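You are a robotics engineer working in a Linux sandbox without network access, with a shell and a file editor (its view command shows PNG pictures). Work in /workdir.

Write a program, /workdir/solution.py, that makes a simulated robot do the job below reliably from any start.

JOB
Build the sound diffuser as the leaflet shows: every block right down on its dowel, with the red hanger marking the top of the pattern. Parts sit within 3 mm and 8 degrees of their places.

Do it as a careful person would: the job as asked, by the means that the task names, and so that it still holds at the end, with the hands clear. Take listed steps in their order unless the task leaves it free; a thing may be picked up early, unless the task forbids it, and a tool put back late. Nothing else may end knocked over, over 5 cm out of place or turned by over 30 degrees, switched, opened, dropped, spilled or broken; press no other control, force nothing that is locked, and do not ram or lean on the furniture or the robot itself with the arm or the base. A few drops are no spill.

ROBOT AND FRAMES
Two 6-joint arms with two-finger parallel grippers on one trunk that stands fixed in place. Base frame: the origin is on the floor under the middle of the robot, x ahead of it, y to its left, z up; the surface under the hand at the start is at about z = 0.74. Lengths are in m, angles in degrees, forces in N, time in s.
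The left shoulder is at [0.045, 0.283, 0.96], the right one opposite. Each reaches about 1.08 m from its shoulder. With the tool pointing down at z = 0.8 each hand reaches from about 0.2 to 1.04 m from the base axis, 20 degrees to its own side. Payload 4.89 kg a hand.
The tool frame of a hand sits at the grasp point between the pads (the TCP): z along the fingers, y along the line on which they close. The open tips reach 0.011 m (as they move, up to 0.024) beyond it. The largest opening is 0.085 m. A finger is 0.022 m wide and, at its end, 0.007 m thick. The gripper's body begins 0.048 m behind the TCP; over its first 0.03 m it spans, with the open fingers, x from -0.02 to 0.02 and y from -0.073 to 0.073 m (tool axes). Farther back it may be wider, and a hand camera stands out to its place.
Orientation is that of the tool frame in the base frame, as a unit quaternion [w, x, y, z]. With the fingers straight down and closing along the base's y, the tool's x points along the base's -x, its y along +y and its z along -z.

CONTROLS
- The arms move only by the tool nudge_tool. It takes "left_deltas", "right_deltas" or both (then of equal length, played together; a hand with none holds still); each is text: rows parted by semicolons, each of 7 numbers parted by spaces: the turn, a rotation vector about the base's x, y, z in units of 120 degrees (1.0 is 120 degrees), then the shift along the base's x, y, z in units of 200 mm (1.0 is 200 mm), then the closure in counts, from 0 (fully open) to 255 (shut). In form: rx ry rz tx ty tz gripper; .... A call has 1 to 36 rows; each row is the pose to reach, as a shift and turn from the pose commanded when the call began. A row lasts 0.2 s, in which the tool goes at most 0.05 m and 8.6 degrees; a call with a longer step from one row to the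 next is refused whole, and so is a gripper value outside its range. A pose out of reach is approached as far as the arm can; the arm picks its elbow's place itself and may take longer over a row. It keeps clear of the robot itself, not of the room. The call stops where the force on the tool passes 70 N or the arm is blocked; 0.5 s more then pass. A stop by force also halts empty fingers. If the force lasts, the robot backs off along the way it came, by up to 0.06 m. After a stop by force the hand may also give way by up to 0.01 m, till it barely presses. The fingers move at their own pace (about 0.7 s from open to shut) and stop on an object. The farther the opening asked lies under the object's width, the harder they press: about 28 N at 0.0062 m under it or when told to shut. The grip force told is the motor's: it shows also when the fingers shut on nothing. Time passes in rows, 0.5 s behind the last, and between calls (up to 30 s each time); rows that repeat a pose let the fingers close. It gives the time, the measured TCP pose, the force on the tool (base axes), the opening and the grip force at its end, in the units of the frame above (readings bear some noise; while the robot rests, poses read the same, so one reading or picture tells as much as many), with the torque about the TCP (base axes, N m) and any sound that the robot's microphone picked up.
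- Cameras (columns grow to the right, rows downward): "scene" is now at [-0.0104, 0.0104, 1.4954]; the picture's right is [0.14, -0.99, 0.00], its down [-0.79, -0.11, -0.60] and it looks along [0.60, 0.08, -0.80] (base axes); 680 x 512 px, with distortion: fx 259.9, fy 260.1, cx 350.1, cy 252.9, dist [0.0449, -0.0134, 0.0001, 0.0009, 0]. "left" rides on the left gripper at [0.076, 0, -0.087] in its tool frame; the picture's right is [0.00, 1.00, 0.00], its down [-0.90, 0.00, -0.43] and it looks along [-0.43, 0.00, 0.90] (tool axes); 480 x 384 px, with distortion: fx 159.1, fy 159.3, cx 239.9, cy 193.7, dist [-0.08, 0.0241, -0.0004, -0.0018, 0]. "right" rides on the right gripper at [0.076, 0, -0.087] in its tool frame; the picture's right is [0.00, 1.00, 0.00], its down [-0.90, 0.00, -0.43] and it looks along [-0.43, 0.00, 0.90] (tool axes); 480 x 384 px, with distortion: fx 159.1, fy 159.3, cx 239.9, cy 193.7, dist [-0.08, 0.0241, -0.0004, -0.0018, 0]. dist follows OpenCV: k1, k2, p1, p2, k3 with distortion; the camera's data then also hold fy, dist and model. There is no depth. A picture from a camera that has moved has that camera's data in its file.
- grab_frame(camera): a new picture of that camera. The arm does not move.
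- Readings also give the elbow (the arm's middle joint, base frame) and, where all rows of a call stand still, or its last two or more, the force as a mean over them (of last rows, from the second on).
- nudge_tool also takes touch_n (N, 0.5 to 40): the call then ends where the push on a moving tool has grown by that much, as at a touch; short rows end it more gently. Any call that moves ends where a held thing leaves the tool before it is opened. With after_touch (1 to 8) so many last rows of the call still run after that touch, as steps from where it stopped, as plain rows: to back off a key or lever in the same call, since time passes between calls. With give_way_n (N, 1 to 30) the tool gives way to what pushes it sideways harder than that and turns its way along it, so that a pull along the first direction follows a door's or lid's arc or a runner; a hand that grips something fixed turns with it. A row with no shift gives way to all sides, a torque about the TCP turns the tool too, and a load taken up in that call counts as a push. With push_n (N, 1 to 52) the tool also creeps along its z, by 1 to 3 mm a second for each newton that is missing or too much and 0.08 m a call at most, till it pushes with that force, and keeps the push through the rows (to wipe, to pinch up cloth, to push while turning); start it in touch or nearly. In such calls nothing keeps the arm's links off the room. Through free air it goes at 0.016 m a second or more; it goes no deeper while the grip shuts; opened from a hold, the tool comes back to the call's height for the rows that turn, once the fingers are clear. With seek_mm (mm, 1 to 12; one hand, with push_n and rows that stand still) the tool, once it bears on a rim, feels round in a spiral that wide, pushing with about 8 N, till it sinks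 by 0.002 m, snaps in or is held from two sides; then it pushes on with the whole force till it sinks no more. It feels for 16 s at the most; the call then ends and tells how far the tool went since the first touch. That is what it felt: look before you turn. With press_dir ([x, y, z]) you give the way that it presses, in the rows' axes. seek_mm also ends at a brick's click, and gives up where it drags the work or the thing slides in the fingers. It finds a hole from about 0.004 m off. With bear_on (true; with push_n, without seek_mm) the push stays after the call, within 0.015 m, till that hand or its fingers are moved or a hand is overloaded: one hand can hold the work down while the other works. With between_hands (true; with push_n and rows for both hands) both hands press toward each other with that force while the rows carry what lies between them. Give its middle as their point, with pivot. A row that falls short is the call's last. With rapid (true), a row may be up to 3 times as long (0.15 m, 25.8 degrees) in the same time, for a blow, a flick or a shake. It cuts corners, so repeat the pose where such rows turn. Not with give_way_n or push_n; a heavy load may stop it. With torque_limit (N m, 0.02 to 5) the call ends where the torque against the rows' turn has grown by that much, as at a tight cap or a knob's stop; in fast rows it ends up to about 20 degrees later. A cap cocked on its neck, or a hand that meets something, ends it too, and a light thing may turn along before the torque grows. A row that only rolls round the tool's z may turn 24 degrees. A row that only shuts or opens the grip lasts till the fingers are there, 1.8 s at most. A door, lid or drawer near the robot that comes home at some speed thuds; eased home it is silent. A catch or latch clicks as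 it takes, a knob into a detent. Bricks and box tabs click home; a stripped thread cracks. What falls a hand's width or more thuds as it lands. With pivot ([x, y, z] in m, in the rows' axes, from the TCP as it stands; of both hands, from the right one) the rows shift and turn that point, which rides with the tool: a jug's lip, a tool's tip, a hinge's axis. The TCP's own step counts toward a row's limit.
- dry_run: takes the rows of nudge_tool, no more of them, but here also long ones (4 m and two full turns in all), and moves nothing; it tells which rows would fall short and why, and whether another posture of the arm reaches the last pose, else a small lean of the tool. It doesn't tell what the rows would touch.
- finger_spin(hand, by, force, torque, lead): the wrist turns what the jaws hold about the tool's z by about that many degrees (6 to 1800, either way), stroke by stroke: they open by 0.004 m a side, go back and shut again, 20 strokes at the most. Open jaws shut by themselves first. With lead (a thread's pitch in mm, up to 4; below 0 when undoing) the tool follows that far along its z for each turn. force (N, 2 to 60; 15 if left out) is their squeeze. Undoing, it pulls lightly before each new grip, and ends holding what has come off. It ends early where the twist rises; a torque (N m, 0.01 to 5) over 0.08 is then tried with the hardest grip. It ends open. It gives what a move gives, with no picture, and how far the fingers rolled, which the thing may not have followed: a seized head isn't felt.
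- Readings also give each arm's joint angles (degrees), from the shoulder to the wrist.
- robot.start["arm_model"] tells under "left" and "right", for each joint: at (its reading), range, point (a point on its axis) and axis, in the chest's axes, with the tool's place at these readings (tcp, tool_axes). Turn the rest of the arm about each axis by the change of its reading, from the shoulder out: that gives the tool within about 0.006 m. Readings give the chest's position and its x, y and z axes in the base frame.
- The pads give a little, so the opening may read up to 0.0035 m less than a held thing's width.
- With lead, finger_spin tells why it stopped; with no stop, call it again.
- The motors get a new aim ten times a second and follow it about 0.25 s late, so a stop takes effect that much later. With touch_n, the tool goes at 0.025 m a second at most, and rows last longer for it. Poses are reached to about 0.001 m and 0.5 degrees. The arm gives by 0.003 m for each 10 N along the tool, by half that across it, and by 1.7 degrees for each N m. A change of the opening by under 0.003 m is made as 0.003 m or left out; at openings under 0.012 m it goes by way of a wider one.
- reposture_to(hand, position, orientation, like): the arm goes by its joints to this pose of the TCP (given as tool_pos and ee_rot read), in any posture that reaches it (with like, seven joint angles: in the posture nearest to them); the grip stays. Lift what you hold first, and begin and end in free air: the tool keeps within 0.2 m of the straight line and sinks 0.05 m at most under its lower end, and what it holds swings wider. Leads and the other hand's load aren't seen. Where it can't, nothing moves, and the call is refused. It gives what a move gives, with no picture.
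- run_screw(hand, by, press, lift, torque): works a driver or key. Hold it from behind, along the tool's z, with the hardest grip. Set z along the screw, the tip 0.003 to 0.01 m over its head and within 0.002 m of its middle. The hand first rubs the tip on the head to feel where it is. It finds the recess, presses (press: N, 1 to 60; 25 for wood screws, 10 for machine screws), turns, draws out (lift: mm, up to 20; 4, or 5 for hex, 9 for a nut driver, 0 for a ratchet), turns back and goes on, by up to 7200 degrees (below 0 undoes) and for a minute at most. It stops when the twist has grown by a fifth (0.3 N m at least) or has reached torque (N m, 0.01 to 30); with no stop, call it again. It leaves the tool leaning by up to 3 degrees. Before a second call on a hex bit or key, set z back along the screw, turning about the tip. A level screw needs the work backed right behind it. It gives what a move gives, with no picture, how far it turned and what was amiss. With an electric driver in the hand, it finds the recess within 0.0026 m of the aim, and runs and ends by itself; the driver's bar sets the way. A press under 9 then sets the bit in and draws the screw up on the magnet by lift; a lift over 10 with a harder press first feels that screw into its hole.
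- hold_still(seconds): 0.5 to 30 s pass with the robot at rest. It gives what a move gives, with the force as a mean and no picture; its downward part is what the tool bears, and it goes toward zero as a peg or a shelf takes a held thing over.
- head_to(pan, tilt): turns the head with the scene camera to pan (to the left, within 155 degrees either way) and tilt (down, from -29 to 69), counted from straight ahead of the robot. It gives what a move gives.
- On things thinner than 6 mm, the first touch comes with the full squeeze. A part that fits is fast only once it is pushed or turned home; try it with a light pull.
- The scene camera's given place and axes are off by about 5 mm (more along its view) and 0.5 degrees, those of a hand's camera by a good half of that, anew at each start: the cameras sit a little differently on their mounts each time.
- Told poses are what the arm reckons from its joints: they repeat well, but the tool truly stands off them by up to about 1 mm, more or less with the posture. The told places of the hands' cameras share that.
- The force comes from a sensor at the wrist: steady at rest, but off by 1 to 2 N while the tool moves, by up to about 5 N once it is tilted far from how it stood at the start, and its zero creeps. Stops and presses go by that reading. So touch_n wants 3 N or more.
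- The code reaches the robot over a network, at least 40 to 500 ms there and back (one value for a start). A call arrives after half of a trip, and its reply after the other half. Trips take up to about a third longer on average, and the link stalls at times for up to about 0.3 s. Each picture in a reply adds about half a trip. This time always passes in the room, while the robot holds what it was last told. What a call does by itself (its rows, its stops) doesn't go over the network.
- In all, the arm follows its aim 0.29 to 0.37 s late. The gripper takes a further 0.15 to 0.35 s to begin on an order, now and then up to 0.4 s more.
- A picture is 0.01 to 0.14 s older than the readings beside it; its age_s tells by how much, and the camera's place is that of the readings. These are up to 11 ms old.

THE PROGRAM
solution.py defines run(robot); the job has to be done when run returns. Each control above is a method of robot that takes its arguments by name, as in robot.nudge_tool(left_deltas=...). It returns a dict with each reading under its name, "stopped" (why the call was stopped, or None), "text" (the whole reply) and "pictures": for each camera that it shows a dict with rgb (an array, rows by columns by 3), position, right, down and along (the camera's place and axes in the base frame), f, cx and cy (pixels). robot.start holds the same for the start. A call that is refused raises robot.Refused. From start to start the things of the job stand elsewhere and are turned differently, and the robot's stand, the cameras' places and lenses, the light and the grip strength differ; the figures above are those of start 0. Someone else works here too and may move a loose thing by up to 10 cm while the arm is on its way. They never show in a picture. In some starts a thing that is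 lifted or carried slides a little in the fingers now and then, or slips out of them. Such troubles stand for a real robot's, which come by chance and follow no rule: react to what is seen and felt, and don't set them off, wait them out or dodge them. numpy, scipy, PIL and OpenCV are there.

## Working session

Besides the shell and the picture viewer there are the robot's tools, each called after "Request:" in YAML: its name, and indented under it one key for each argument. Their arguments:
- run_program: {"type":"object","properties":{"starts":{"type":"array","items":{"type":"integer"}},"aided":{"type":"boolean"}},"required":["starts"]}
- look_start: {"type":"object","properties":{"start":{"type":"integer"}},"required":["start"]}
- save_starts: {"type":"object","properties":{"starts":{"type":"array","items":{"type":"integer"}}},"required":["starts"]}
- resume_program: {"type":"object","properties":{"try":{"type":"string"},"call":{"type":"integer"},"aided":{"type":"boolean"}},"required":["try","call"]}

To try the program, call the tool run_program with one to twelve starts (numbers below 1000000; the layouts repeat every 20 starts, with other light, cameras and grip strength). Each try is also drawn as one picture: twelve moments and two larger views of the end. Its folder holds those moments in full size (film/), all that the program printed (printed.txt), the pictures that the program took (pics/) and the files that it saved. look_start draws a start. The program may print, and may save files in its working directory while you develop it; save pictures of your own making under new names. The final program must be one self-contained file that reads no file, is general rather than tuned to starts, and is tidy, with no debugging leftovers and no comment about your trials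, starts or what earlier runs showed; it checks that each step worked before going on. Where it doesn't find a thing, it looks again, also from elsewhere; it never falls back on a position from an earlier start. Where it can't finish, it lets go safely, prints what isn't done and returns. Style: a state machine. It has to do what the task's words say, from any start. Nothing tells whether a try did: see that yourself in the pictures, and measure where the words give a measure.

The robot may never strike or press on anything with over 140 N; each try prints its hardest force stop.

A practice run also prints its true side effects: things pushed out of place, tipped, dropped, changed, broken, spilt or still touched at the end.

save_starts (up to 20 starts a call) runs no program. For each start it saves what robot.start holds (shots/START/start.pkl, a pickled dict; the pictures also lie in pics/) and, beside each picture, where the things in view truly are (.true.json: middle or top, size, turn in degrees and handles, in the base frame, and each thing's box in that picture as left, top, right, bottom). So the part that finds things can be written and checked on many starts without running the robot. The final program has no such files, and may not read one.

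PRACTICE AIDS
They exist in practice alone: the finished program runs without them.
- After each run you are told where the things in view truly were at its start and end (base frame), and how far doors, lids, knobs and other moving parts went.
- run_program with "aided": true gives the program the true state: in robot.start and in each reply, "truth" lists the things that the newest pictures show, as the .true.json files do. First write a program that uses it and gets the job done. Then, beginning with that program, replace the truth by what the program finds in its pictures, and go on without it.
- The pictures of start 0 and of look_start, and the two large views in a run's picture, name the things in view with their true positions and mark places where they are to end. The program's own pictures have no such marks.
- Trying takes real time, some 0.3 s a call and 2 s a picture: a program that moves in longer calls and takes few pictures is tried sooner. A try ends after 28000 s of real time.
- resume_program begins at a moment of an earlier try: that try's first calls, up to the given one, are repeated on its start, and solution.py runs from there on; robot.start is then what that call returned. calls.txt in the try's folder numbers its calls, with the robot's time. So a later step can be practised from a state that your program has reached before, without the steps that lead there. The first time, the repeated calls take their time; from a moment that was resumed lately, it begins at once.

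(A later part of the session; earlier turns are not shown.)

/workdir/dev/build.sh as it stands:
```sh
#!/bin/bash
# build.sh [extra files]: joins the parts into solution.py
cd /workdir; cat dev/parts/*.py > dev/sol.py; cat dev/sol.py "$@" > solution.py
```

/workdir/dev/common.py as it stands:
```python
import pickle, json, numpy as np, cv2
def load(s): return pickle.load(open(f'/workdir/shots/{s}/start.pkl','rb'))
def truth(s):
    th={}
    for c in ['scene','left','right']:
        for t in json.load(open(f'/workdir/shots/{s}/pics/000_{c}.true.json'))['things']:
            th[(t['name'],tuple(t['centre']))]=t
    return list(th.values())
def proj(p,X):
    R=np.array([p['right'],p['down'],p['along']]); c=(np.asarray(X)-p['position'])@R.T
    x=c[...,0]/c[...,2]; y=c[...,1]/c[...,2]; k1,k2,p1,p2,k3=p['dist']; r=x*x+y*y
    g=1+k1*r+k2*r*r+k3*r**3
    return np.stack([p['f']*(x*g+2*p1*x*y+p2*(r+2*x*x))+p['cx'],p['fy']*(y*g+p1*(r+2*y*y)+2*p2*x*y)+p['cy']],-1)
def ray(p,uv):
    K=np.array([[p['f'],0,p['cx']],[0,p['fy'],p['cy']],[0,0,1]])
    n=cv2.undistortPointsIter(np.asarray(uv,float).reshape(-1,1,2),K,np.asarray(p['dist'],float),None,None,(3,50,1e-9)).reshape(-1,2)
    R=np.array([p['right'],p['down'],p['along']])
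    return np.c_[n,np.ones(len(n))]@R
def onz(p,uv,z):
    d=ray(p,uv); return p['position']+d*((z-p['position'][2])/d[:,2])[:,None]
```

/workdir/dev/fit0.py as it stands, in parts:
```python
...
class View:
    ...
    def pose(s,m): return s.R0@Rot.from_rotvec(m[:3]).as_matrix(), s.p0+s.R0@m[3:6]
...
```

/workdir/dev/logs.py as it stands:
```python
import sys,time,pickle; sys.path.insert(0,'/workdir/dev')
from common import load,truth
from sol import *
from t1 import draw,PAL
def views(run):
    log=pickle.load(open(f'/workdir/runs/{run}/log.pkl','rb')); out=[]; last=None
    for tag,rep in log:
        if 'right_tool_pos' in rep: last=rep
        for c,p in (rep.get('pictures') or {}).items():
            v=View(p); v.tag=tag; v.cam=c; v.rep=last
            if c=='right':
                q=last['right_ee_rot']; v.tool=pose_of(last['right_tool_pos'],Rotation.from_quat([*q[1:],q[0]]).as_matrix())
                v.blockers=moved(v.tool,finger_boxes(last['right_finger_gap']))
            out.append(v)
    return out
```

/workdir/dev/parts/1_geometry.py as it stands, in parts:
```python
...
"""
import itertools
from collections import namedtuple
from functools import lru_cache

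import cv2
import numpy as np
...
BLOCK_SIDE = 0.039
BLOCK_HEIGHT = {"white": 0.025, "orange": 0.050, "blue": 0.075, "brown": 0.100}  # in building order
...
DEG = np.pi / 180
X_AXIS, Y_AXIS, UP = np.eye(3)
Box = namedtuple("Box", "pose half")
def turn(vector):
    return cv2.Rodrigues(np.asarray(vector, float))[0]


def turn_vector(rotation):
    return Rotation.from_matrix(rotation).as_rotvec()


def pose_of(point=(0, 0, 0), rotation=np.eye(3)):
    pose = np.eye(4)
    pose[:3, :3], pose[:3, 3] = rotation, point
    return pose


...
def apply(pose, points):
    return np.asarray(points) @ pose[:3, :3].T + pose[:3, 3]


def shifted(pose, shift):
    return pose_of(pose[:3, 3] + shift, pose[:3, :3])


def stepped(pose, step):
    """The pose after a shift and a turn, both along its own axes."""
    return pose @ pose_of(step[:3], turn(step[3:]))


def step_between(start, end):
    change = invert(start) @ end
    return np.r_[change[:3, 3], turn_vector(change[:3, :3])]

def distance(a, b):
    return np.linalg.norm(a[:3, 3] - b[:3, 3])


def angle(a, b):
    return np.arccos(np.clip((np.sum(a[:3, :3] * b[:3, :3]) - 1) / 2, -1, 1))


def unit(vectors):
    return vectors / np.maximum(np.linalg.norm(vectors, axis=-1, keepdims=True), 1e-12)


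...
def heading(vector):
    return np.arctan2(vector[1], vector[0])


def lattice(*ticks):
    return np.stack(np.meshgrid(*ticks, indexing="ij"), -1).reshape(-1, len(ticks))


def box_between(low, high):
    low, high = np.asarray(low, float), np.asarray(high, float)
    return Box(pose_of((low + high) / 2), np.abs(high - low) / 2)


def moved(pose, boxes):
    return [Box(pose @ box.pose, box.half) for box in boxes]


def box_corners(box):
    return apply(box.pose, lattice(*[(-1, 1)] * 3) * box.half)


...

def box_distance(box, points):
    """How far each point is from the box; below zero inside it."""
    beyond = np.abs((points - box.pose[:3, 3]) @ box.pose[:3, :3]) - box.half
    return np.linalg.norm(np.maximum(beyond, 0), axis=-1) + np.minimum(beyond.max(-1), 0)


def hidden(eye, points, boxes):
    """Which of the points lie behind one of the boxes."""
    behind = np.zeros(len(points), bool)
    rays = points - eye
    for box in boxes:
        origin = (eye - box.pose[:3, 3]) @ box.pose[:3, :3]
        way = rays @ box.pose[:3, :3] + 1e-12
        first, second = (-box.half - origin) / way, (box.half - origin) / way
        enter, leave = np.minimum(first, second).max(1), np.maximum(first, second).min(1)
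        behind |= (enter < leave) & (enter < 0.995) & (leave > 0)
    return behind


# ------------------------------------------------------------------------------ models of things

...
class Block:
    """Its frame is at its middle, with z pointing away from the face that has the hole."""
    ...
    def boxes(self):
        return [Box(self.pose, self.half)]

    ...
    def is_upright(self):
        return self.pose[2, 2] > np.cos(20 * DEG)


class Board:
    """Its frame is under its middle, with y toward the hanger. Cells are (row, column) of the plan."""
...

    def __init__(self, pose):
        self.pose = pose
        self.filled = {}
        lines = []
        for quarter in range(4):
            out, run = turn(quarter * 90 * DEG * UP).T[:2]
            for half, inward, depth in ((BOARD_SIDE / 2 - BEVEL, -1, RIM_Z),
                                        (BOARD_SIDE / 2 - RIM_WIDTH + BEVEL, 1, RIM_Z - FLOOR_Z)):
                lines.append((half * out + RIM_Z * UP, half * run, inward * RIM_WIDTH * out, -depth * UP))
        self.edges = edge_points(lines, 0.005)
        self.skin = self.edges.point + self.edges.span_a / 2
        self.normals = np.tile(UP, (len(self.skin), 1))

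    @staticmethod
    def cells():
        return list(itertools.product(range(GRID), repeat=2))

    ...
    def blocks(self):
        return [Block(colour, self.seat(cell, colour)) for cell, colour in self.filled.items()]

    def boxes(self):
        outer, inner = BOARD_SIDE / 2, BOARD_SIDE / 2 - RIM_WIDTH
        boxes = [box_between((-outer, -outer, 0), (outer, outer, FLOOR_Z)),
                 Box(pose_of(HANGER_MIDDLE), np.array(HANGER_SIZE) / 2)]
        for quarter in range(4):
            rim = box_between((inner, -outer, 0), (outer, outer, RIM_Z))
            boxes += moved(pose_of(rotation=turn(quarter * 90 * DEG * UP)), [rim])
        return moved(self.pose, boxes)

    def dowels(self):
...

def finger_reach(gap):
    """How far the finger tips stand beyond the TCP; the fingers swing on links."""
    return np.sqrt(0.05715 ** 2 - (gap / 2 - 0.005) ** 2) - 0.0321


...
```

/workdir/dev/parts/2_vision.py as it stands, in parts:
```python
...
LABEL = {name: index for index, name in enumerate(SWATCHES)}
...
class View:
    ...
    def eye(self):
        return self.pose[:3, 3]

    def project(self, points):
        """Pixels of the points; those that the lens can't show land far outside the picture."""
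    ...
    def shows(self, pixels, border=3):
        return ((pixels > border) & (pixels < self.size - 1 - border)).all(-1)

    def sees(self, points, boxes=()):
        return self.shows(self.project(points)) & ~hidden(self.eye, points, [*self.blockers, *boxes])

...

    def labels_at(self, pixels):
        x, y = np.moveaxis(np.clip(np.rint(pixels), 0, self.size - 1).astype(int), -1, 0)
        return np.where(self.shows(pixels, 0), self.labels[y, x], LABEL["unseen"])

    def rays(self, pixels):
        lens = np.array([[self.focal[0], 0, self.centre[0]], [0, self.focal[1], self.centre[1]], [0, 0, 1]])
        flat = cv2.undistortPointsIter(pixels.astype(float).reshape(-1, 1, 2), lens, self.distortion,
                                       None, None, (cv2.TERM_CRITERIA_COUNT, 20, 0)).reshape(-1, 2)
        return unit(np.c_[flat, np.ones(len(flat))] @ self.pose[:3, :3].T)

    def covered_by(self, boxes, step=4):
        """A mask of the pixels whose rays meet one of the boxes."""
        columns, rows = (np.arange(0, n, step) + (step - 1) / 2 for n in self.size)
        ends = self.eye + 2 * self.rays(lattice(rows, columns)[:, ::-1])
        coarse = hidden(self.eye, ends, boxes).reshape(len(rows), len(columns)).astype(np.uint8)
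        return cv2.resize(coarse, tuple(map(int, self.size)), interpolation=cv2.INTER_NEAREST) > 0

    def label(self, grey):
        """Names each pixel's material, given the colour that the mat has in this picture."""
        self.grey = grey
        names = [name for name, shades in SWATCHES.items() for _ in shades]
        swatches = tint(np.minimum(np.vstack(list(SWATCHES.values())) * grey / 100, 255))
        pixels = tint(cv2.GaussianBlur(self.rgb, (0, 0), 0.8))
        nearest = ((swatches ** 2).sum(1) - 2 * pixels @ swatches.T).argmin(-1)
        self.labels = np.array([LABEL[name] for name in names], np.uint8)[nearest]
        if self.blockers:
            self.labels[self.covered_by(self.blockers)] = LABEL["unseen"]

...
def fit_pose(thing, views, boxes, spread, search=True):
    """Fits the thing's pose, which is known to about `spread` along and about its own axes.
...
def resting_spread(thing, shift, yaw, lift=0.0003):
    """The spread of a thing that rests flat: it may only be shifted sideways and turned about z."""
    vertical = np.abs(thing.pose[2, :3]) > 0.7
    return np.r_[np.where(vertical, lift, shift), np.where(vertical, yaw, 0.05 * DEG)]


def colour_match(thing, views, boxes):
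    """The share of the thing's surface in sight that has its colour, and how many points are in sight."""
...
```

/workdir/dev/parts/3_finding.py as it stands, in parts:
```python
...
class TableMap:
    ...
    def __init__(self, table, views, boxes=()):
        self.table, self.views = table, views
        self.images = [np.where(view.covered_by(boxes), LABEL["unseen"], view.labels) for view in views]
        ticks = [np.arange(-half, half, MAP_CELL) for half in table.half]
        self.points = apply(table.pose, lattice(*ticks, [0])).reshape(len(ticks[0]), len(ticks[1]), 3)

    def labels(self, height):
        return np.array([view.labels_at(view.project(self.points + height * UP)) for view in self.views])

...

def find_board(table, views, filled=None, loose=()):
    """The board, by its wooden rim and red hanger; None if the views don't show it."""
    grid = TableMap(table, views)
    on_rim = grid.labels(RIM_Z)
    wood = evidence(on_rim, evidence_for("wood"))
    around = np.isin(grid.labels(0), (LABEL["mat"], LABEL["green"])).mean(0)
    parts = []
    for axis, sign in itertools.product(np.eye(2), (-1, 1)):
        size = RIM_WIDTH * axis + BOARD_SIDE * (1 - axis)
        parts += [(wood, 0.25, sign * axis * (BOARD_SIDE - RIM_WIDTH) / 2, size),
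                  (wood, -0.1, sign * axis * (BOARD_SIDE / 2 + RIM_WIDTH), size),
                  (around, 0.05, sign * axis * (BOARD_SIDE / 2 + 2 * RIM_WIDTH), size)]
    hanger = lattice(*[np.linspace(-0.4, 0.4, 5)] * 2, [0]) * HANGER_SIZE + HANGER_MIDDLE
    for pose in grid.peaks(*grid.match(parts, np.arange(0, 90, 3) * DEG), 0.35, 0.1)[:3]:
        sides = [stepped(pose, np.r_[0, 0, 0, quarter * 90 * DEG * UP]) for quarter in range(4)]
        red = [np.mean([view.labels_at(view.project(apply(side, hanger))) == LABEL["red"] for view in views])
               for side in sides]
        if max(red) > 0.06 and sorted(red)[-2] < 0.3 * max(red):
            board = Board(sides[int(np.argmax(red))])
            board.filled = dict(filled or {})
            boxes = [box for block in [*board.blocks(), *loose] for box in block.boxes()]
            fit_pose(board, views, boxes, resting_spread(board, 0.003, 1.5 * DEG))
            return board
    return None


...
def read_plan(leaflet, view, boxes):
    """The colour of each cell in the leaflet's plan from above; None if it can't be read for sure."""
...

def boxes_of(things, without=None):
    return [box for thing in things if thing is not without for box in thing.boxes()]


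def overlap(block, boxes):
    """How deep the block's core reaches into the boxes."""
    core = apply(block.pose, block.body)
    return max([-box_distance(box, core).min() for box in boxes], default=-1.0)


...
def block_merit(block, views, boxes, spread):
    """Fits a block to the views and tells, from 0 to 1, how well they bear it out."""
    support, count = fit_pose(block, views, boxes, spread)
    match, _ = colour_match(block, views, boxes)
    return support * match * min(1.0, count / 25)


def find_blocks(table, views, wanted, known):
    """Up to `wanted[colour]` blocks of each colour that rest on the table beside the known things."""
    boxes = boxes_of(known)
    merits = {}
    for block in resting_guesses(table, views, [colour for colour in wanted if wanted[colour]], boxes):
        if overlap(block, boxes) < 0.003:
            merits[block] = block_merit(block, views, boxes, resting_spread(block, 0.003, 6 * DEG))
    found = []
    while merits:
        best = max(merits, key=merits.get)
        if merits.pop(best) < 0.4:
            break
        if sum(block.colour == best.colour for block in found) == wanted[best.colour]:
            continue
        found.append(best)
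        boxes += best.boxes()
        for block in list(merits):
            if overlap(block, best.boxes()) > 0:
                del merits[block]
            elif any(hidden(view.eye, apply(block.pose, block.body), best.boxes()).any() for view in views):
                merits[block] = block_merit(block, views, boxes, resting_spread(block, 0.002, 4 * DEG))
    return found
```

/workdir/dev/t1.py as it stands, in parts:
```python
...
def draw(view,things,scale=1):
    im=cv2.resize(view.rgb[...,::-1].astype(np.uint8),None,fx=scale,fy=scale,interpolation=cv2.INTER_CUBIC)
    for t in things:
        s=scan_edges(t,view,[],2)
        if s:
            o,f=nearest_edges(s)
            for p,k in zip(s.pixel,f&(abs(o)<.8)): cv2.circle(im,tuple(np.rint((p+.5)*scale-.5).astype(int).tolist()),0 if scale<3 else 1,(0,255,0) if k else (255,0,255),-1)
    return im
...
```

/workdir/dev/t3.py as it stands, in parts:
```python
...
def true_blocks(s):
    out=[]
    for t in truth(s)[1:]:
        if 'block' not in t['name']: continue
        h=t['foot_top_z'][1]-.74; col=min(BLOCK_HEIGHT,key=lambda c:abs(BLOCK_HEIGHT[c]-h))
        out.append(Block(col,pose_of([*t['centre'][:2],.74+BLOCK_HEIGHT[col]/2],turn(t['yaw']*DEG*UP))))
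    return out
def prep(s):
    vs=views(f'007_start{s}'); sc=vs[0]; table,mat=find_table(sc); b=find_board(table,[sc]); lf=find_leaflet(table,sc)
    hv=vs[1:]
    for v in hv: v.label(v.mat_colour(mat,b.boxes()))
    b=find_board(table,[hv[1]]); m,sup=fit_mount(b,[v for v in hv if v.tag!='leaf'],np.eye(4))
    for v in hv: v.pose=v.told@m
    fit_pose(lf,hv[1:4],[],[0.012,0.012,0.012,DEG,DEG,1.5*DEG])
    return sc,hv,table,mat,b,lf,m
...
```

```bash
cd /workdir; python3 - <<'EOF'
p='dev/parts/1_geometry.py'; s=open(p).read()
i=s.index('def hidden('); j=s.index('# ------------------------------------------------------------------------------ models')
s=s[:i]+'''def first_hit(eye, rays, boxes):
    """How many times its length each ray runs before it meets a box."""
    nearest = np.full(len(rays), np.inf)
    for box in boxes:
        origin = ((eye - box.pose[:3, 3]) @ box.pose[:3, :3])[:, None]
        way = box.pose[:3, :3].T @ rays.T + 1e-12
        first, second = (-box.half[:, None] - origin) / way, (box.half[:, None] - origin) / way
        enter, leave = np.minimum(first, second).max(0), np.maximum(first, second).min(0)
        nearest = np.where((enter < leave) & (leave > 0), np.minimum(nearest, enter), nearest)
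    return nearest


def hidden(eye, points, boxes):
    """Which of the points lie behind one of the boxes."""
    return first_hit(eye, points - eye, boxes) < 0.995


'''+s[j:]
open(p,'w').write(s)
p='dev/parts/2_vision.py'; s=open(p).read()
i=s.index('    def covered_by('); j=s.index('    def label(self')
s=s[:i]+'''    def ranges(self, boxes, step=4):
        """A picture of how far each pixel's ray runs before it meets one of the boxes."""
        columns, rows = (np.arange(0, n, step) + (step - 1) / 2 for n in self.size)
        coarse = first_hit(self.eye, self.rays(lattice(rows, columns)[:, ::-1]), boxes)
        return cv2.resize(coarse.reshape(len(rows), len(columns)), tuple(map(int, self.size)),
                          interpolation=cv2.INTER_NEAREST)

'''+s[j:]
s=s.replace('''self.labels[self.covered_by(self.blockers)] = LABEL["unseen"]''','''self.labels[np.isfinite(self.ranges(self.blockers))] = LABEL["unseen"]''')
s=s.replace('''    def labels_at(self, pixels):
        x, y = np.moveaxis(np.clip(np.rint(pixels), 0, self.size - 1).astype(int), -1, 0)
        return np.where(self.shows(pixels, 0), self.labels[y, x], LABEL["unseen"])
''','''    def sample(self, image, pixels):
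        x, y = np.moveaxis(np.clip(np.rint(pixels), 0, self.size - 1).astype(int), -1, 0)
        return image[y, x]

    def labels_at(self, pixels):
        return np.where(self.shows(pixels, 0), self.sample(self.labels, pixels), LABEL["unseen"])

    def labels_of(self, points, ranges):
        """The materials on the rays to the points; unseen for points beyond their rays' ranges."""
        pixels = self.project(points)
        within = np.linalg.norm(points - self.eye, axis=-1) < self.sample(ranges, pixels)
        return np.where(within, self.labels_at(pixels), LABEL["unseen"])
''')
open(p,'w').write(s)
p='dev/parts/3_finding.py'; s=open(p).read()
s=s.replace('''        self.images = [np.where(view.covered_by(boxes), LABEL["unseen"], view.labels) for view in views]
''','''        self.ranges = [view.ranges(boxes) for view in views]
''')
s=s.replace('''        return np.array([view.labels_at(view.project(self.points + height * UP)) for view in self.views])''','''        return np.array([view.labels_of(self.points + height * UP, ranges)
                         for view, ranges in zip(self.views, self.ranges)])''')
open(p,'w').write(s)
EOF
dev/build.sh; cat > dev/t4.py <<'EOF'
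from t3 import *
ims=[]
for s in (3,8,7,5,11,1):
    sc,hv,table,mat,b,lf,m=prep(s); tb=true_blocks(s)
    for name,vs in (('survey',hv[:3]),('all',hv),('one',hv[1:2]),('low',hv[4:5])):
        t0=time.time(); bl=find_blocks(table,vs,{c:4 for c in BLOCK_HEIGHT},[b,lf]); dt=time.time()-t0
        out=[]
        for x in bl:
            t=min(tb,key=lambda t:distance(t.pose,x.pose)); d=distance(t.pose,x.pose)*1e3
            mer=block_merit(Block(x.colour,x.pose),vs,boxes_of(bl+[b,lf],x),resting_spread(x,.001,DEG))
            out.append('%s%s%.0f/%.2f'%(x.colour[:2],'' if x.is_upright() else '_',d,mer) + ('' if d<6 and t.colour==x.colour else '!%s'%x.pose[:2,3].round(2)))
        print(s,name,len(bl),'%.1fs'%dt,' '.join(out))
        if name=='survey': ims.append(np.hstack([draw(v,bl) for v in vs]))
    pl=read_plan(lf,hv[3],boxes_of(bl)); print(pl and ''.join(pl[c][:2]+' ' for c in Board.cells()))
cv2.imwrite('/workdir/pics/a.png',np.vstack(ims[:3]))
EOF
cd dev; python3 t4.py
```

```text
3 survey 15 1.6s br0/0.96 or1/0.88 br2/0.84 wh0/0.82 or1/0.80 br115/0.85![ 1.02 -0.13] bl1/0.80 bl1/0.79 bl0/0.78 wh1/0.78 wh1/0.76 br1/0.75 bl1/0.72 wh1/0.78 or1/0.58
3 all 15 4.6s br1/0.89 or1/0.87 wh0/0.83 br1/0.83 bl1/0.83 bl1/0.83 bl1/0.82 wh1/0.83 bl1/0.82 wh1/0.84 or1/0.80 wh1/0.79 or0/0.77 br115/0.80![ 1.02 -0.13] br1/0.70
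3 one 15 0.8s wh0/0.94 br1/0.95 br2/0.90 wh1/0.89 bl0/0.85 or1/0.86 bl1/0.90 wh1/0.81 or1/0.82 bl1/0.77 or1/0.72 br115/0.72![ 1.02 -0.13] bl1/0.70 wh1/0.69 br1/0.56
3 low 12 0.8s br0/0.96 or2/0.94 bl1/0.87 wh1/0.84 bl1/0.82 wh0/0.73 or_8/0.79![ 0.88 -0.29] bl1/0.79 bl1/0.77 br1/0.68 br1/0.69 wh2/0.61
bl wh br or br or wh bl wh bl or br or br bl wh 
8 survey 16 1.6s br1/0.92 br1/0.90 br1/0.89 bl1/0.89 bl1/0.89 bl1/0.89 bl1/0.88 wh1/0.85 wh0/0.85 or0/0.82 or1/0.83 wh0/0.82 or1/0.81 br135/0.81![ 1.03 -0.03] or1/0.79 wh1/0.74
8 all 16 4.2s bl1/0.90 bl1/0.87 wh1/0.86 bl1/0.90 br1/0.85 br1/0.82 or1/0.86 wh1/0.83 or0/0.82 wh1/0.80 or1/0.79 bl1/0.91 or0/0.76 br1/0.77 wh1/0.73 br133/0.45![ 1.03 -0.04]
8 one 16 0.8s bl1/0.99 bl1/0.99 br1/0.98 wh1/0.90 or1/0.89 br1/0.87 bl0/0.82 bl1/0.82 br2/0.79 or1/0.78 or1/0.77 wh1/0.80 wh0/0.75 or1/0.71 wh1/0.64 br_167/0.41![ 1.09 -0.04]
8 low 12 0.7s bl1/1.00 bl1/0.99 br2/0.97 wh1/0.95 bl1/0.87 or0/0.94 or0/0.89 wh1/0.88 or0/0.83 wh1/0.76 or_21/0.62![0.38 0.17] br6/0.51
None
7 survey 16 1.6s or1/0.97 bl2/0.96 br1/0.92 bl2/0.93 wh2/0.91 or2/0.89 br2/0.89 br2/0.90 bl2/0.91 wh2/0.89 bl2/0.87 or2/0.88 br84/0.88![ 0.93 -0.12] wh2/0.85 wh2/0.84 or2/0.81
7 all 16 4.4s or2/0.94 or2/0.90 bl2/0.96 br2/0.89 bl2/0.89 br2/0.90 br2/0.88 or2/0.90 bl2/0.90 bl2/0.88 wh2/0.87 wh2/0.87 wh2/0.86 wh2/0.85 br84/0.85![ 0.93 -0.12] or2/0.83
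7 one 16 0.9s or2/1.00 bl2/0.97 br2/0.97 bl2/0.94 br1/0.94 bl2/0.94 wh2/0.92 or2/0.90 wh2/0.89 br3/0.87 wh2/0.86 or2/0.82 bl2/0.83 br84/0.82![ 0.93 -0.12] wh2/0.81 or_16/0.49![0.53 0.21]
7 low 12 0.7s or2/1.00 bl3/0.99 bl3/0.97 bl2/0.96 wh2/0.95 wh3/0.93 wh2/0.92 or2/0.92 wh2/0.87 br2/0.81 or2/0.80 br_43/0.54![0.62 0.18]
None
5 survey 16 1.7s bl1/1.00 bl1/1.00 br0/0.99 or1/0.93 br1/0.91 br96/0.92![ 0.99 -0.11] bl0/0.88 bl0/0.88 or0/0.93 wh0/0.86 or0/0.84 wh1/0.87 or1/0.86 br0/0.85 wh1/0.84 wh0/0.78
5 all 16 4.7s bl1/0.94 bl1/0.93 br0/0.93 or1/0.92 or1/0.90 br1/0.88 or0/0.87 bl0/0.86 or0/0.90 br96/0.87![ 0.99 -0.11] bl0/0.86 wh0/0.86 wh0/0.86 wh0/0.83 wh1/0.83 br1/0.80
5 one 16 0.8s bl1/1.00 bl1/1.00 br0/0.98 or0/0.98 bl0/0.97 br1/0.96 or0/0.95 wh0/0.92 bl0/0.90 or0/0.89 br96/0.86![ 1.   -0.11] wh0/0.83 br1/0.81 or1/0.78 wh1/0.77 wh0/0.78
5 low 11 0.8s or0/1.00 br0/0.99 bl1/0.94 or0/1.00 or0/0.91 wh0/0.87 bl1/0.86 wh0/0.83 bl1/0.82 wh_9/0.81![ 0.73 -0.31] wh1/0.77
bl wh br or br or wh bl wh bl or br or br bl wh 
11 survey 16 1.6s bl1/0.91 wh1/0.87 bl1/0.84 bl1/0.83 or1/0.90 br1/0.84 wh1/0.83 br1/0.83 wh1/0.79 bl1/0.78 or0/0.76 or1/0.78 wh1/0.75 or1/0.77 br100/0.68![ 0.92 -0.08] br0/0.68
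11 all 16 4.3s bl1/0.88 or1/0.84 wh1/0.84 wh0/0.83 bl1/0.82 bl1/0.83 br1/0.81 or1/0.81 bl1/0.81 wh1/0.79 br1/0.79 wh1/0.77 or1/0.76 or1/0.74 br1/0.72 br100/0.66![ 0.92 -0.08]
11 one 16 0.8s or1/0.91 or1/0.92 bl1/0.85 wh1/0.85 bl1/0.83 or1/0.91 bl1/0.82 br1/0.85 bl0/0.80 wh1/0.77 wh1/0.77 br1/0.75 or1/0.76 wh1/0.68 br1/0.68 br97/0.41![ 0.92 -0.09]
11 low 12 0.7s wh1/0.88 wh1/0.82 or1/0.81 wh1/0.76 or1/0.88 wh1/0.79 bl1/0.76 bl1/0.77 bl1/0.77 br1/0.73 br5/0.68 or_18/0.46![0.37 0.15]
None
1 survey 16 1.4s bl1/0.97 br0/0.96 wh0/0.91 or1/0.89 or1/0.88 wh1/0.89 wh1/0.89 br0/0.88 bl1/0.87 bl1/0.86 or1/0.86 br1/0.86 or0/0.85 wh1/0.83 br112/0.83![ 0.96 -0.15] bl1/0.84
1 all 16 4.0s wh1/0.92 wh0/0.93 or1/0.91 bl1/0.91 bl1/0.90 br1/0.88 bl1/0.88 wh1/0.88 br0/0.87 bl1/0.91 or1/0.86 wh1/0.86 br1/0.85 or0/0.84 or1/0.81 br112/0.80![ 0.96 -0.15]
1 one 16 0.7s wh1/0.98 bl1/1.00 wh0/0.97 br1/0.94 bl1/0.91 or1/0.88 br0/0.89 br1/0.89 bl1/0.88 or1/0.87 wh1/0.87 bl1/0.84 or1/0.82 wh1/0.80 or0/0.75 br112/0.73![ 0.96 -0.15]
1 low 13 0.8s or1/0.99 bl1/0.96 wh0/0.91 or1/0.90 br1/0.94 bl1/0.89 bl1/0.84 or0/0.84 br0/0.83 wh1/0.80 or0/0.74 br0/0.74 br108/0.62![ 0.97 -0.15]
None
```

```bash
cd /workdir; df -h /workdir | tail -1; cat runs/006_start0/calls.txt | cut -c1-220 | tail -12; python3 - <<'EOF'
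import pickle
log=pickle.load(open('/workdir/runs/006_start0/log.pkl','rb'))
seen=set()
for tag,r in log:
    if r['stopped'] and r['stopped'][:60] not in seen:
        seen.add(r['stopped'][:60]); print(tag,r['stopped']); print({k:v for k,v in r.items() if k not in('text','stopped','pictures','truth') and not k.startswith('left')})
EOF
```

```text
/dev/vda        252G  1.6G   80G   2% /
61 129.5 s grab_frame
62 131.5 s nudge_tool
63 133.1 s nudge_tool
64 135.0 s nudge_tool
65 140.3 s nudge_tool
66 140.7 s grab_frame
67 142.7 s nudge_tool
68 144.3 s nudge_tool
69 146.1 s nudge_tool
70 163.7 s nudge_tool
71 164.1 s grab_frame
72 165.7 s nudge_tool
ins stopped in row 5 (right hand): the force on the tool changed by as much as was asked; the commanded pose now lies on the row's line, as far along as the tool got
{'clock': 100.3, 'right_tool_pos': [0.65, 0.0573, 0.8075], 'right_ee_rot': [-0.001, -0.358, 0.934, -0.003], 'right_contact_force': [0.2, 0.1, 1.2], 'right_ft_torque': [-0.03, 0.04, -0.01], 'right_finger_gap': 0.0389, 'right_gripper_force': 27.1, 'right_joint angles': [28.9, 47.0, 0.0, 73.6, 120.4, 90.4, -13.1], 'right_elbow': [0.329, -0.263, 1.2499], "right joints allow a turn about the tool's z of": [180.0, -160.0], 'chest position': [-0.0001, 0.0, 0.96], 'chest axes': [[1.0, 0.0, 0.0], [0.0, 1.0, 0.0], [0.0, 0.0, 1.0]], 'head pan, tilt': [7.8, 53.0], 'stopped in row 5 (right hand)': "the force on the tool changed by as much as was asked; the commanded pose now lies on the row's line, as far along as the tool got"}
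seek stopped in row 2 (right hand): it sank and bears again, or is held from two sides; the commanded pose is now the measured one
{'clock': 104.6, 'right_tool_pos': [0.6491, 0.0594, 0.7944], 'right_ee_rot': [0.0, -0.359, 0.933, -0.001], 'right_contact_force': [-0.3, -0.2, 1.6], 'right_mean force': [-1.27, -0.59, 7.36], 'right_ft_torque': [0.01, 0.04, -0.04], 'right_finger_gap': 0.0389, 'right_gripper_force': 27.3, 'right_joint angles': [29.0, 48.0, 0.0, 74.1, 122.1, 90.1, -13.1], 'right_elbow': [0.3328, -0.2611, 1.2451], "right joints allow a turn about the tool's z of": [180.0, -160.0], 'the right tool went since the first touch': [-0.0009, 0.0022, -0.013], 'chest position': [-0.0001, 0.0, 0.96], 'chest axes': [[1.0, 0.0, 0.0], [0.0, 1.0, 0.0], [0.0, 0.0, 1.0]], 'head pan, tilt': [7.8, 53.0], 'stopped in row 2 (right hand)': 'it sank and bears again, or is held from two sides; the commanded pose is now the measured one'}
ins stopped in row 4 (right hand): the force on the tool changed by as much as was asked; the commanded pose now lies on the row's line, as far along as the tool got
{'clock': 110.4, 'right_tool_pos': [0.6506, 0.0605, 0.807], 'right_ee_rot': [0.0, -0.359, 0.933, -0.001], 'right_contact_force': [0.1, -0.5, -0.1], 'right_ft_torque': [0.05, 0.08, -0.02], 'right_finger_gap': 0.0389, 'right_gripper_force': 27.9, 'right_joint angles': [29.0, 47.3, 0.0, 73.3, 120.6, 90.1, -13.1], 'right_elbow': [0.33, -0.262, 1.248], "right joints allow a turn about the tool's z of": [180.0, -160.0], 'chest position': [-0.0001, 0.0, 0.96], 'chest axes': [[1.0, 0.0, 0.0], [0.0, 1.0, 0.0], [0.0, 0.0, 1.0]], 'head pan, tilt': [7.8, 53.0], 'stopped in row 4 (right hand)': "the force on the tool changed by as much as was asked; the commanded pose now lies on the row's line, as far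 along as the tool got"}
```

```bash
cd /workdir; python3 - <<'EOF'
p='dev/parts/1_geometry.py'; s=open(p).read()
# drop point-shell helpers, add box clearance
i=s.index('def box_corners('); j=s.index('def box_distance(')
s=s[:i]+'''def grown(boxes, margin):
    return [Box(box.pose, box.half + margin) for box in boxes]


def boxes_of(things, without=None):
    return [box for thing in things if thing is not without for box in thing.boxes()]


def clearance(movers, boxes):
    """The least distance, up to 5 cm, between a mover and a box; below zero where they meet."""
    (poses_a, halves_a), (poses_b, halves_b) = (map(np.array, zip(*group)) for group in (movers, boxes))
    apart = poses_a[:, None, :3, 3] - poses_b[:, :3, 3]
    beyond = np.maximum(np.abs(np.einsum("abi,bij->abj", apart, poses_b[:, :3, :3])) - halves_b, 0)
    a, b = np.nonzero(np.linalg.norm(beyond, axis=-1) < np.linalg.norm(halves_a, axis=1)[:, None] + 0.05)
    if not len(a):
        return 0.05
    axes_a, axes_b = poses_a[a, :3, :3].swapaxes(1, 2), poses_b[b, :3, :3].swapaxes(1, 2)
    crossed = np.cross(axes_a[:, :, None], axes_b[:, None]).reshape(-1, 9, 3) + 1e-7 * UP
    axes = np.concatenate([axes_a, axes_b, unit(crossed)], axis=1)
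    spans = np.concatenate([axes_a * halves_a[a, :, None], axes_b * halves_b[b, :, None]], axis=1)
    gaps = np.abs(axes @ apart[a, b, :, None])[..., 0] - np.abs(axes @ spans.swapaxes(1, 2)).sum(-1)
    return min(gaps.max(1).min(), 0.05)


'''+s[j:]
i=s.index('def finger_reach(')
s=s[:i].rstrip()+'\n\n\n'
s=s.replace('''def shifted(pose, shift):
    return pose_of(pose[:3, 3] + shift, pose[:3, :3])
''','''def shifted(pose, shift):
    return pose_of(pose[:3, 3] + shift, pose[:3, :3])


def at_height(pose, z):
    return shifted(pose, (z - pose[2, 3]) * UP)


def spun(pose, turned):
    """The pose after a turn about its own z."""
    return pose @ pose_of(rotation=turn(turned * UP))
''')
s=s.replace('''import itertools
from collections import namedtuple
''','''import itertools
from collections import Counter, namedtuple
from copy import copy
from enum import Enum, auto
''')
# board with its blocks as one thing to fit
s=s.replace('''    def __init__(self, pose):
        self.pose = pose
        self.filled = {}
        lines = []''','''    def __init__(self, pose, filled=()):
        self.pose, self.filled = pose, dict(filled)
        lines = []''')
s=s.replace('''        self.normals = np.tile(UP, (len(self.skin), 1))

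    @staticmethod
    def cells():''','''        self.normals = np.tile(UP, (len(self.skin), 1))

    @staticmethod
    def cells():''')
s=s.replace('''            boxes += moved(pose_of(rotation=turn(quarter * 90 * DEG * UP)), [rim])
        return moved(self.pose, boxes)
''','''            boxes += moved(spun(np.eye(4), quarter * 90 * DEG), [rim])
        return moved(self.pose, boxes) + boxes_of(self.blocks())
''')
open(p,'w').write(s)

p='dev/parts/3_finding.py'; s=open(p).read()
i=s.index('def boxes_of('); j=s.index('def overlap(')
s=s[:i]+s[j:]
s=s.replace('''def find_board(table, views, filled=None, loose=()):''','''def find_board(table, views, filled=(), boxes=()):''')
s=s.replace('''        sides = [stepped(pose, np.r_[0, 0, 0, quarter * 90 * DEG * UP]) for quarter in range(4)]''','''        sides = [spun(pose, quarter * 90 * DEG) for quarter in range(4)]''')
s=s.replace('''            board = Board(sides[int(np.argmax(red))])
            board.filled = dict(filled or {})
            boxes = [box for block in [*board.blocks(), *loose] for box in block.boxes()]
            fit_pose(board, views, boxes, resting_spread(board, 0.003, 1.5 * DEG))
''','''            board = Board(sides[int(np.argmax(red))], filled)
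            fit_pose(board, views, [*boxes, *boxes_of(board.blocks())], resting_spread(board, 0.003, 1.5 * DEG))
''')
s=s.replace('''    match, _ = colour_match(block, views, boxes)
    return support * match * min(1.0, count / 25)
''','''    match, _ = colour_match(block, views, boxes)
    return support * match * min(1.0, count / 25)


def is_framed(block, views):
    """Whether one of the views shows all of the block, with some room around it."""
    corners = apply(block.pose, lattice(*[(-1, 1)] * 3) * (block.half + 0.008))
    return any(view.sees(corners).all() for view in views)
''')
s=s.replace('''        if overlap(block, boxes) < 0.003:''','''        if overlap(block, boxes) < 0.003 and is_framed(block, views):''')
open(p,'w').write(s)
EOF
cat > dev/parts/4_arm.py <<'EOF'
# ----------------------------------------------------------------------------------------- the arm

SHOULDER = np.array([0.06, -0.42, 0.96])  # where the first two axes of the right arm cross
UPPER_ARM, FOREARM, WRIST_OFFSET, WRIST_LINK, HAND_LENGTH = 0.425, 0.392, 0.134, 0.100, 0.242
ROLL_LIMIT = 168 * DEG
FULL_GAP, SQUEEZE_GAP = 0.0853, 0.020
LEFT_REST, RIGHT_REST = (0.30, 0.52, 1.12), (0.45, -0.30, 1.10)
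ROW_SHIFT, ROW_TURN, MAX_ROWS = 0.04, 8 * DEG, 36


def finger_reach(gap):
    """How far the finger tips stand beyond the TCP; the fingers swing on links."""
    return np.sqrt(0.05715 ** 2 - (gap / 2 - 0.005) ** 2) - 0.0321


def finger_boxes(gap):
    """The fingers, their links and the palm, in the tool's frame."""
    inner, tip = gap / 2, finger_reach(gap)
    boxes = [box_between((-0.02, -0.03, -0.1), (0.02, 0.03, -0.048))]
    for side in (-1, 1):
        for width, near, far, back, front in (
                (0.011, inner, inner + 0.007, tip - 0.007, tip),
                (0.011, inner, inner + 0.0135, tip - 0.042, tip - 0.007),
                (0.016, inner, inner + 0.032, tip - 0.058, tip - 0.042),
                (0.020, 0.015, max(inner + 0.032, 0.068), -0.095, tip - 0.058)):
            boxes.append(box_between((-width, side * near, back), (width, side * far, front)))
    return boxes


def hand_boxes(gap):
    """The whole hand, with its camera, in the tool's frame."""
    return finger_boxes(gap) + [box_between((-0.055, -0.022, -0.125), (0.097, 0.022, -0.080)),
                                box_between((-0.038, -0.038, -0.300), (0.038, 0.038, -0.090))]


def wrist_frame(point, along):
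    """The frame at the wrist's centre: x along the wrist's link, y across the plane of the arm."""
    wrist = point - HAND_LENGTH * along
    pan = heading(wrist - SHOULDER) - np.arcsin(min(1.0, WRIST_OFFSET / np.hypot(*(wrist - SHOULDER)[:2])))
    across = np.array([-np.sin(pan), np.cos(pan), 0])
    normal = unit(along - (along @ across) * across)
    link = np.array([-normal[2] * across[1], normal[2] * across[0], normal[0] * across[1] - normal[1] * across[0]])
    return pose_of(wrist, np.column_stack([link, across, -normal]))


def tool_pose(point, along, roll):
    """The tool's pose at a point, pointing along a direction, with the last joint at `roll`."""
    side = turn(roll * along) @ -wrist_frame(point, along)[:3, 0]
    return pose_of(point, np.column_stack([side, turn(90 * DEG * along) @ side, along]))


def roll_of(tool):
    link = wrist_frame(tool[:3, 3], tool[:3, 2])[:3, 0]
    return np.arctan2(link @ tool[:3, 1], -link @ tool[:3, 0])


def lean_of(tool):
    return np.arccos(np.clip(-tool[2, 2], -1, 1))


def arm_boxes(tool):
    """The wrist and the forearm with the tool at this pose; None if the arm can't take the pose."""
    wrist = wrist_frame(tool[:3, 3], tool[:3, 2])
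    across = wrist[:3, 1]
    end = apply(wrist, (-WRIST_LINK, -WRIST_OFFSET, 0))
    span = np.linalg.norm(end - SHOULDER)
    if (not 0.2 < span < UPPER_ARM + FOREARM - 0.012 or abs(roll_of(tool)) > ROLL_LIMIT
            or abs(tool[:3, 2] @ across) > np.sin(60 * DEG)):
        return None
    bend = np.arccos((span ** 2 + FOREARM ** 2 - UPPER_ARM ** 2) / (2 * span * FOREARM))
    forward = turn(bend * across) @ (end - SHOULDER) / span
    forearm = pose_of(end, np.column_stack([forward, across, turn(-90 * DEG * across) @ forward]))
    return (moved(wrist, [box_between((-WRIST_LINK - 0.06, -0.04, -0.04), (0.04, 0.04, 0.04)),
                          box_between((-WRIST_LINK - 0.04, -WRIST_OFFSET, -0.04), (-WRIST_LINK + 0.04, 0, 0.04))])
            + moved(forearm, [box_between((-FOREARM, -0.05, -0.045), (0.045, 0.045, 0.045))]))


def glide(start, end, shift=ROW_SHIFT, turned=ROW_TURN):
    """Poses in even steps after `start` up to `end`, turning the way that the last joint allows."""
    first, last = (np.r_[pose[:3, 3], pose[:3, 2], roll_of(pose)] for pose in (start, end))
    count = max(1, int(np.ceil(max(distance(start, end) / shift, angle(start, end) / turned))))
    while True:
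        poses = [tool_pose(row[:3], unit(row[3:6]), row[6]) for row in np.linspace(first, last, count + 1)]
        if max(map(angle, poses, poses[1:])) <= turned:
            return poses[1:]
        count += 1 + count // 8


def room_for(tools, parts, boxes):
    """The least clearance of the arm, with these parts on its tool, at any of the poses."""
    movers = []
    for tool in tools:
        arm = arm_boxes(tool)
        if arm is None:
            return -1.0
        movers += arm + moved(tool, parts)
    return clearance(movers, boxes)


class Arm:
    """Sends the right arm along poses and keeps its latest readings."""

    def __init__(self, robot):
        self.robot, self.reply = robot, robot.start
        self.asked_gap = self.gap

    @property
    def pose(self):
        w, x, y, z = self.reply["right_ee_rot"]
        return pose_of(self.reply["right_tool_pos"], Rotation.from_quat([x, y, z, w]).as_matrix())

    @property
    def gap(self):
        return self.reply["right_finger_gap"]

    def holds_block(self):
        return self.asked_gap == SQUEEZE_GAP and abs(self.gap - BLOCK_SIDE) < 0.004

    @staticmethod
    def rows(start, poses, gap):
        closure = round(255 * max(0.0, 1 - gap / FULL_GAP))
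        rows = [np.r_[turn_vector(pose[:3, :3] @ start[:3, :3].T) / (120 * DEG), (pose - start)[:3, 3] / 0.2]
                for pose in poses]
        return "; ".join(" ".join(f"{value:.5f}" for value in row) + f" {closure}" for row in rows)

    def follow(self, poses, **options):
        """Goes through the poses, a row for each. Tells whether it got through without a stop."""
        start = self.pose
        while poses:
            count = 1
            while count < min(len(poses), MAX_ROWS) and angle(start, poses[count]) < 160 * DEG:
                count += 1
            self.reply = self.robot.nudge_tool(right_deltas=self.rows(start, poses[:count], self.asked_gap),
                                               **options)
            if self.reply["stopped"]:
                return False
            start, poses = poses[count - 1], poses[count:]
        return True

    def go_by(self, corners, shift=ROW_SHIFT):
        """Goes from corner to corner, with a pause at each so that none is cut, and comes to rest."""
        poses = []
        for start, end in zip([self.pose, *corners], corners):
            if distance(start, end) > 0.0003 or angle(start, end) > 0.1 * DEG:
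                poses += glide(start, end, shift) + [end]
        return self.follow(poses + corners[-1:]) and distance(self.pose, corners[-1]) < 0.005

    def lower_to(self, goal, levels=()):
        """Goes down to the goal until it touches, creeping past the heights at which it might."""
        z = self.pose[2, 3]
        poses = [at_height(goal, z)] * 2
        while z > goal[2, 3]:
            free = min([z - level - 0.003 for level in levels if z > level - 0.002], default=1.0)
            z = max(z - np.clip(free, 0.0017, 0.02), goal[2, 3])
            poses.append(at_height(goal, z))
        return self.follow(poses, touch_n=5)

    def seek(self, width_mm):
        """Feels round for a hole below the held block, and presses it in."""
        self.follow([self.pose] * 2, push_n=12, seek_mm=width_mm, press_dir=[0, 0, -1])

    def set_gap(self, gap):
        self.asked_gap = gap
        self.follow([self.pose])

    def rest_left(self):
        """Takes the left hand up and aside. Tells whether it got there."""
        start = pose_of(self.reply["left_tool_pos"])
        corners = [start, at_height(start, max(start[2, 3], LEFT_REST[2])), pose_of(LEFT_REST)]
        poses = [pose_of(point) for a, b in zip(corners, corners[1:])
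                 for point in np.linspace(a[:3, 3], b[:3, 3], 2 + int(distance(a, b) / ROW_SHIFT))[1:]]
        self.reply = self.robot.nudge_tool(left_deltas=self.rows(start, poses[:MAX_ROWS], FULL_GAP))
        return np.linalg.norm(np.subtract(self.reply["left_tool_pos"], LEFT_REST)) < 0.03


EOF
dev/build.sh; cat > dev/t5.py <<'EOF'
from logs import *
import pickle
log=pickle.load(open('/workdir/runs/007_start3/log.pkl','rb'))
for tag,r in log:
    if 'right_tool_pos' in r:
        q=r['right_ee_rot']; t=pose_of(r['right_tool_pos'],Rotation.from_quat([*q[1:],q[0]]).as_matrix())
        ab=arm_boxes(t)
        print(tag,round(roll_of(t)/DEG,1),r['right_joint angles'],np.abs(tool_pose(t[:3,3],t[:3,2],roll_of(t))-t).max()<1e-9, ab and apply(ab[-1].pose,[-ab[-1].half[0],0,0]).round(3),r['right_elbow'],ab and [round(np.linalg.det(b.pose),3) for b in ab])
t0=time.time()
for i in range(1000): arm_boxes(t)
print(time.time()-t0)
EOF
cd dev; python3 t5.py
```

```text
leftaway -0.1 [-0.2, 19.7, 0.0, 79.6, 99.2, 90.0, -0.2] True [ 0.204 -0.423  1.36 ] [0.203, -0.4139, 1.36] [np.float64(1.0), np.float64(1.0), np.float64(1.0)]
rightaway -2.0 [-2.1, -14.4, 0.0, 108.7, 94.4, 90.0, -2.0] True [-0.046 -0.419  1.372] [-0.045, -0.4088, 1.3719] [np.float64(1.0), np.float64(1.0), np.float64(1.0)]
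survey -31.0 [9.7, 65.0, 0.0, 4.5, 69.7, 90.2, -30.9] True None [0.4389, -0.3482, 1.1402] None
survey -23.3 [21.7, 55.9, 0.0, 20.1, 76.0, 90.1, -23.4] True [ 0.389 -0.292  1.197] [0.3841, -0.283, 1.1982] [np.float64(1.0), np.float64(1.0), np.float64(1.0)]
survey -11.3 [33.7, 48.0, 0.0, 38.0, 86.1, 89.8, -11.4] True [ 0.324 -0.247  1.245] [0.319, -0.2389, 1.2442] [np.float64(1.0), np.float64(1.0), np.float64(1.0)]
leaf -27.0 [15.9, 33.7, 0.0, 87.3, 143.2, 78.2, -26.9] True [ 0.287 -0.358  1.314] [0.285, -0.349, 1.313] [np.float64(1.0), np.float64(1.0), np.float64(1.0)]
cal -24.3 [20.6, 47.9, 0.0, 57.4, 105.2, 90.0, -24.3] True [ 0.356 -0.312  1.245] [0.3529, -0.3028, 1.245] [np.float64(1.0), np.float64(1.0), np.float64(1.0)]
cal 64.2 [19.3, 48.9, 0.0, 55.4, 104.2, 90.1, 64.2] True [ 0.363 -0.317  1.24 ] [0.36, -0.3069, 1.239] [np.float64(1.0), np.float64(1.0), np.float64(1.0)]
cal 144.6 [19.4, 39.9, 0.0, 64.0, 104.2, 90.2, 144.6] True [ 0.318 -0.332  1.286] [0.315, -0.3229, 1.2862] [np.float64(1.0), np.float64(1.0), np.float64(1.0)]
cal 65.5 [20.6, 45.6, 0.0, 49.5, 95.0, 90.0, 65.5] True [ 0.345 -0.316  1.258] [0.342, -0.307, 1.2569] [np.float64(1.0), np.float64(1.0), np.float64(1.0)]
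cal -24.4 [20.6, 45.5, 0.0, 49.8, 95.4, 90.2, -24.3] True [ 0.344 -0.316  1.258] [0.3409, -0.307, 1.258] [np.float64(1.0), np.float64(1.0), np.float64(1.0)]
cal -112.9 [21.9, 47.3, 0.0, 58.4, 105.5, 90.1, -112.9] True [ 0.351 -0.306  1.248] [0.347, -0.2967, 1.248] [np.float64(1.0), np.float64(1.0), np.float64(1.0)]
0.08219766616821289
```

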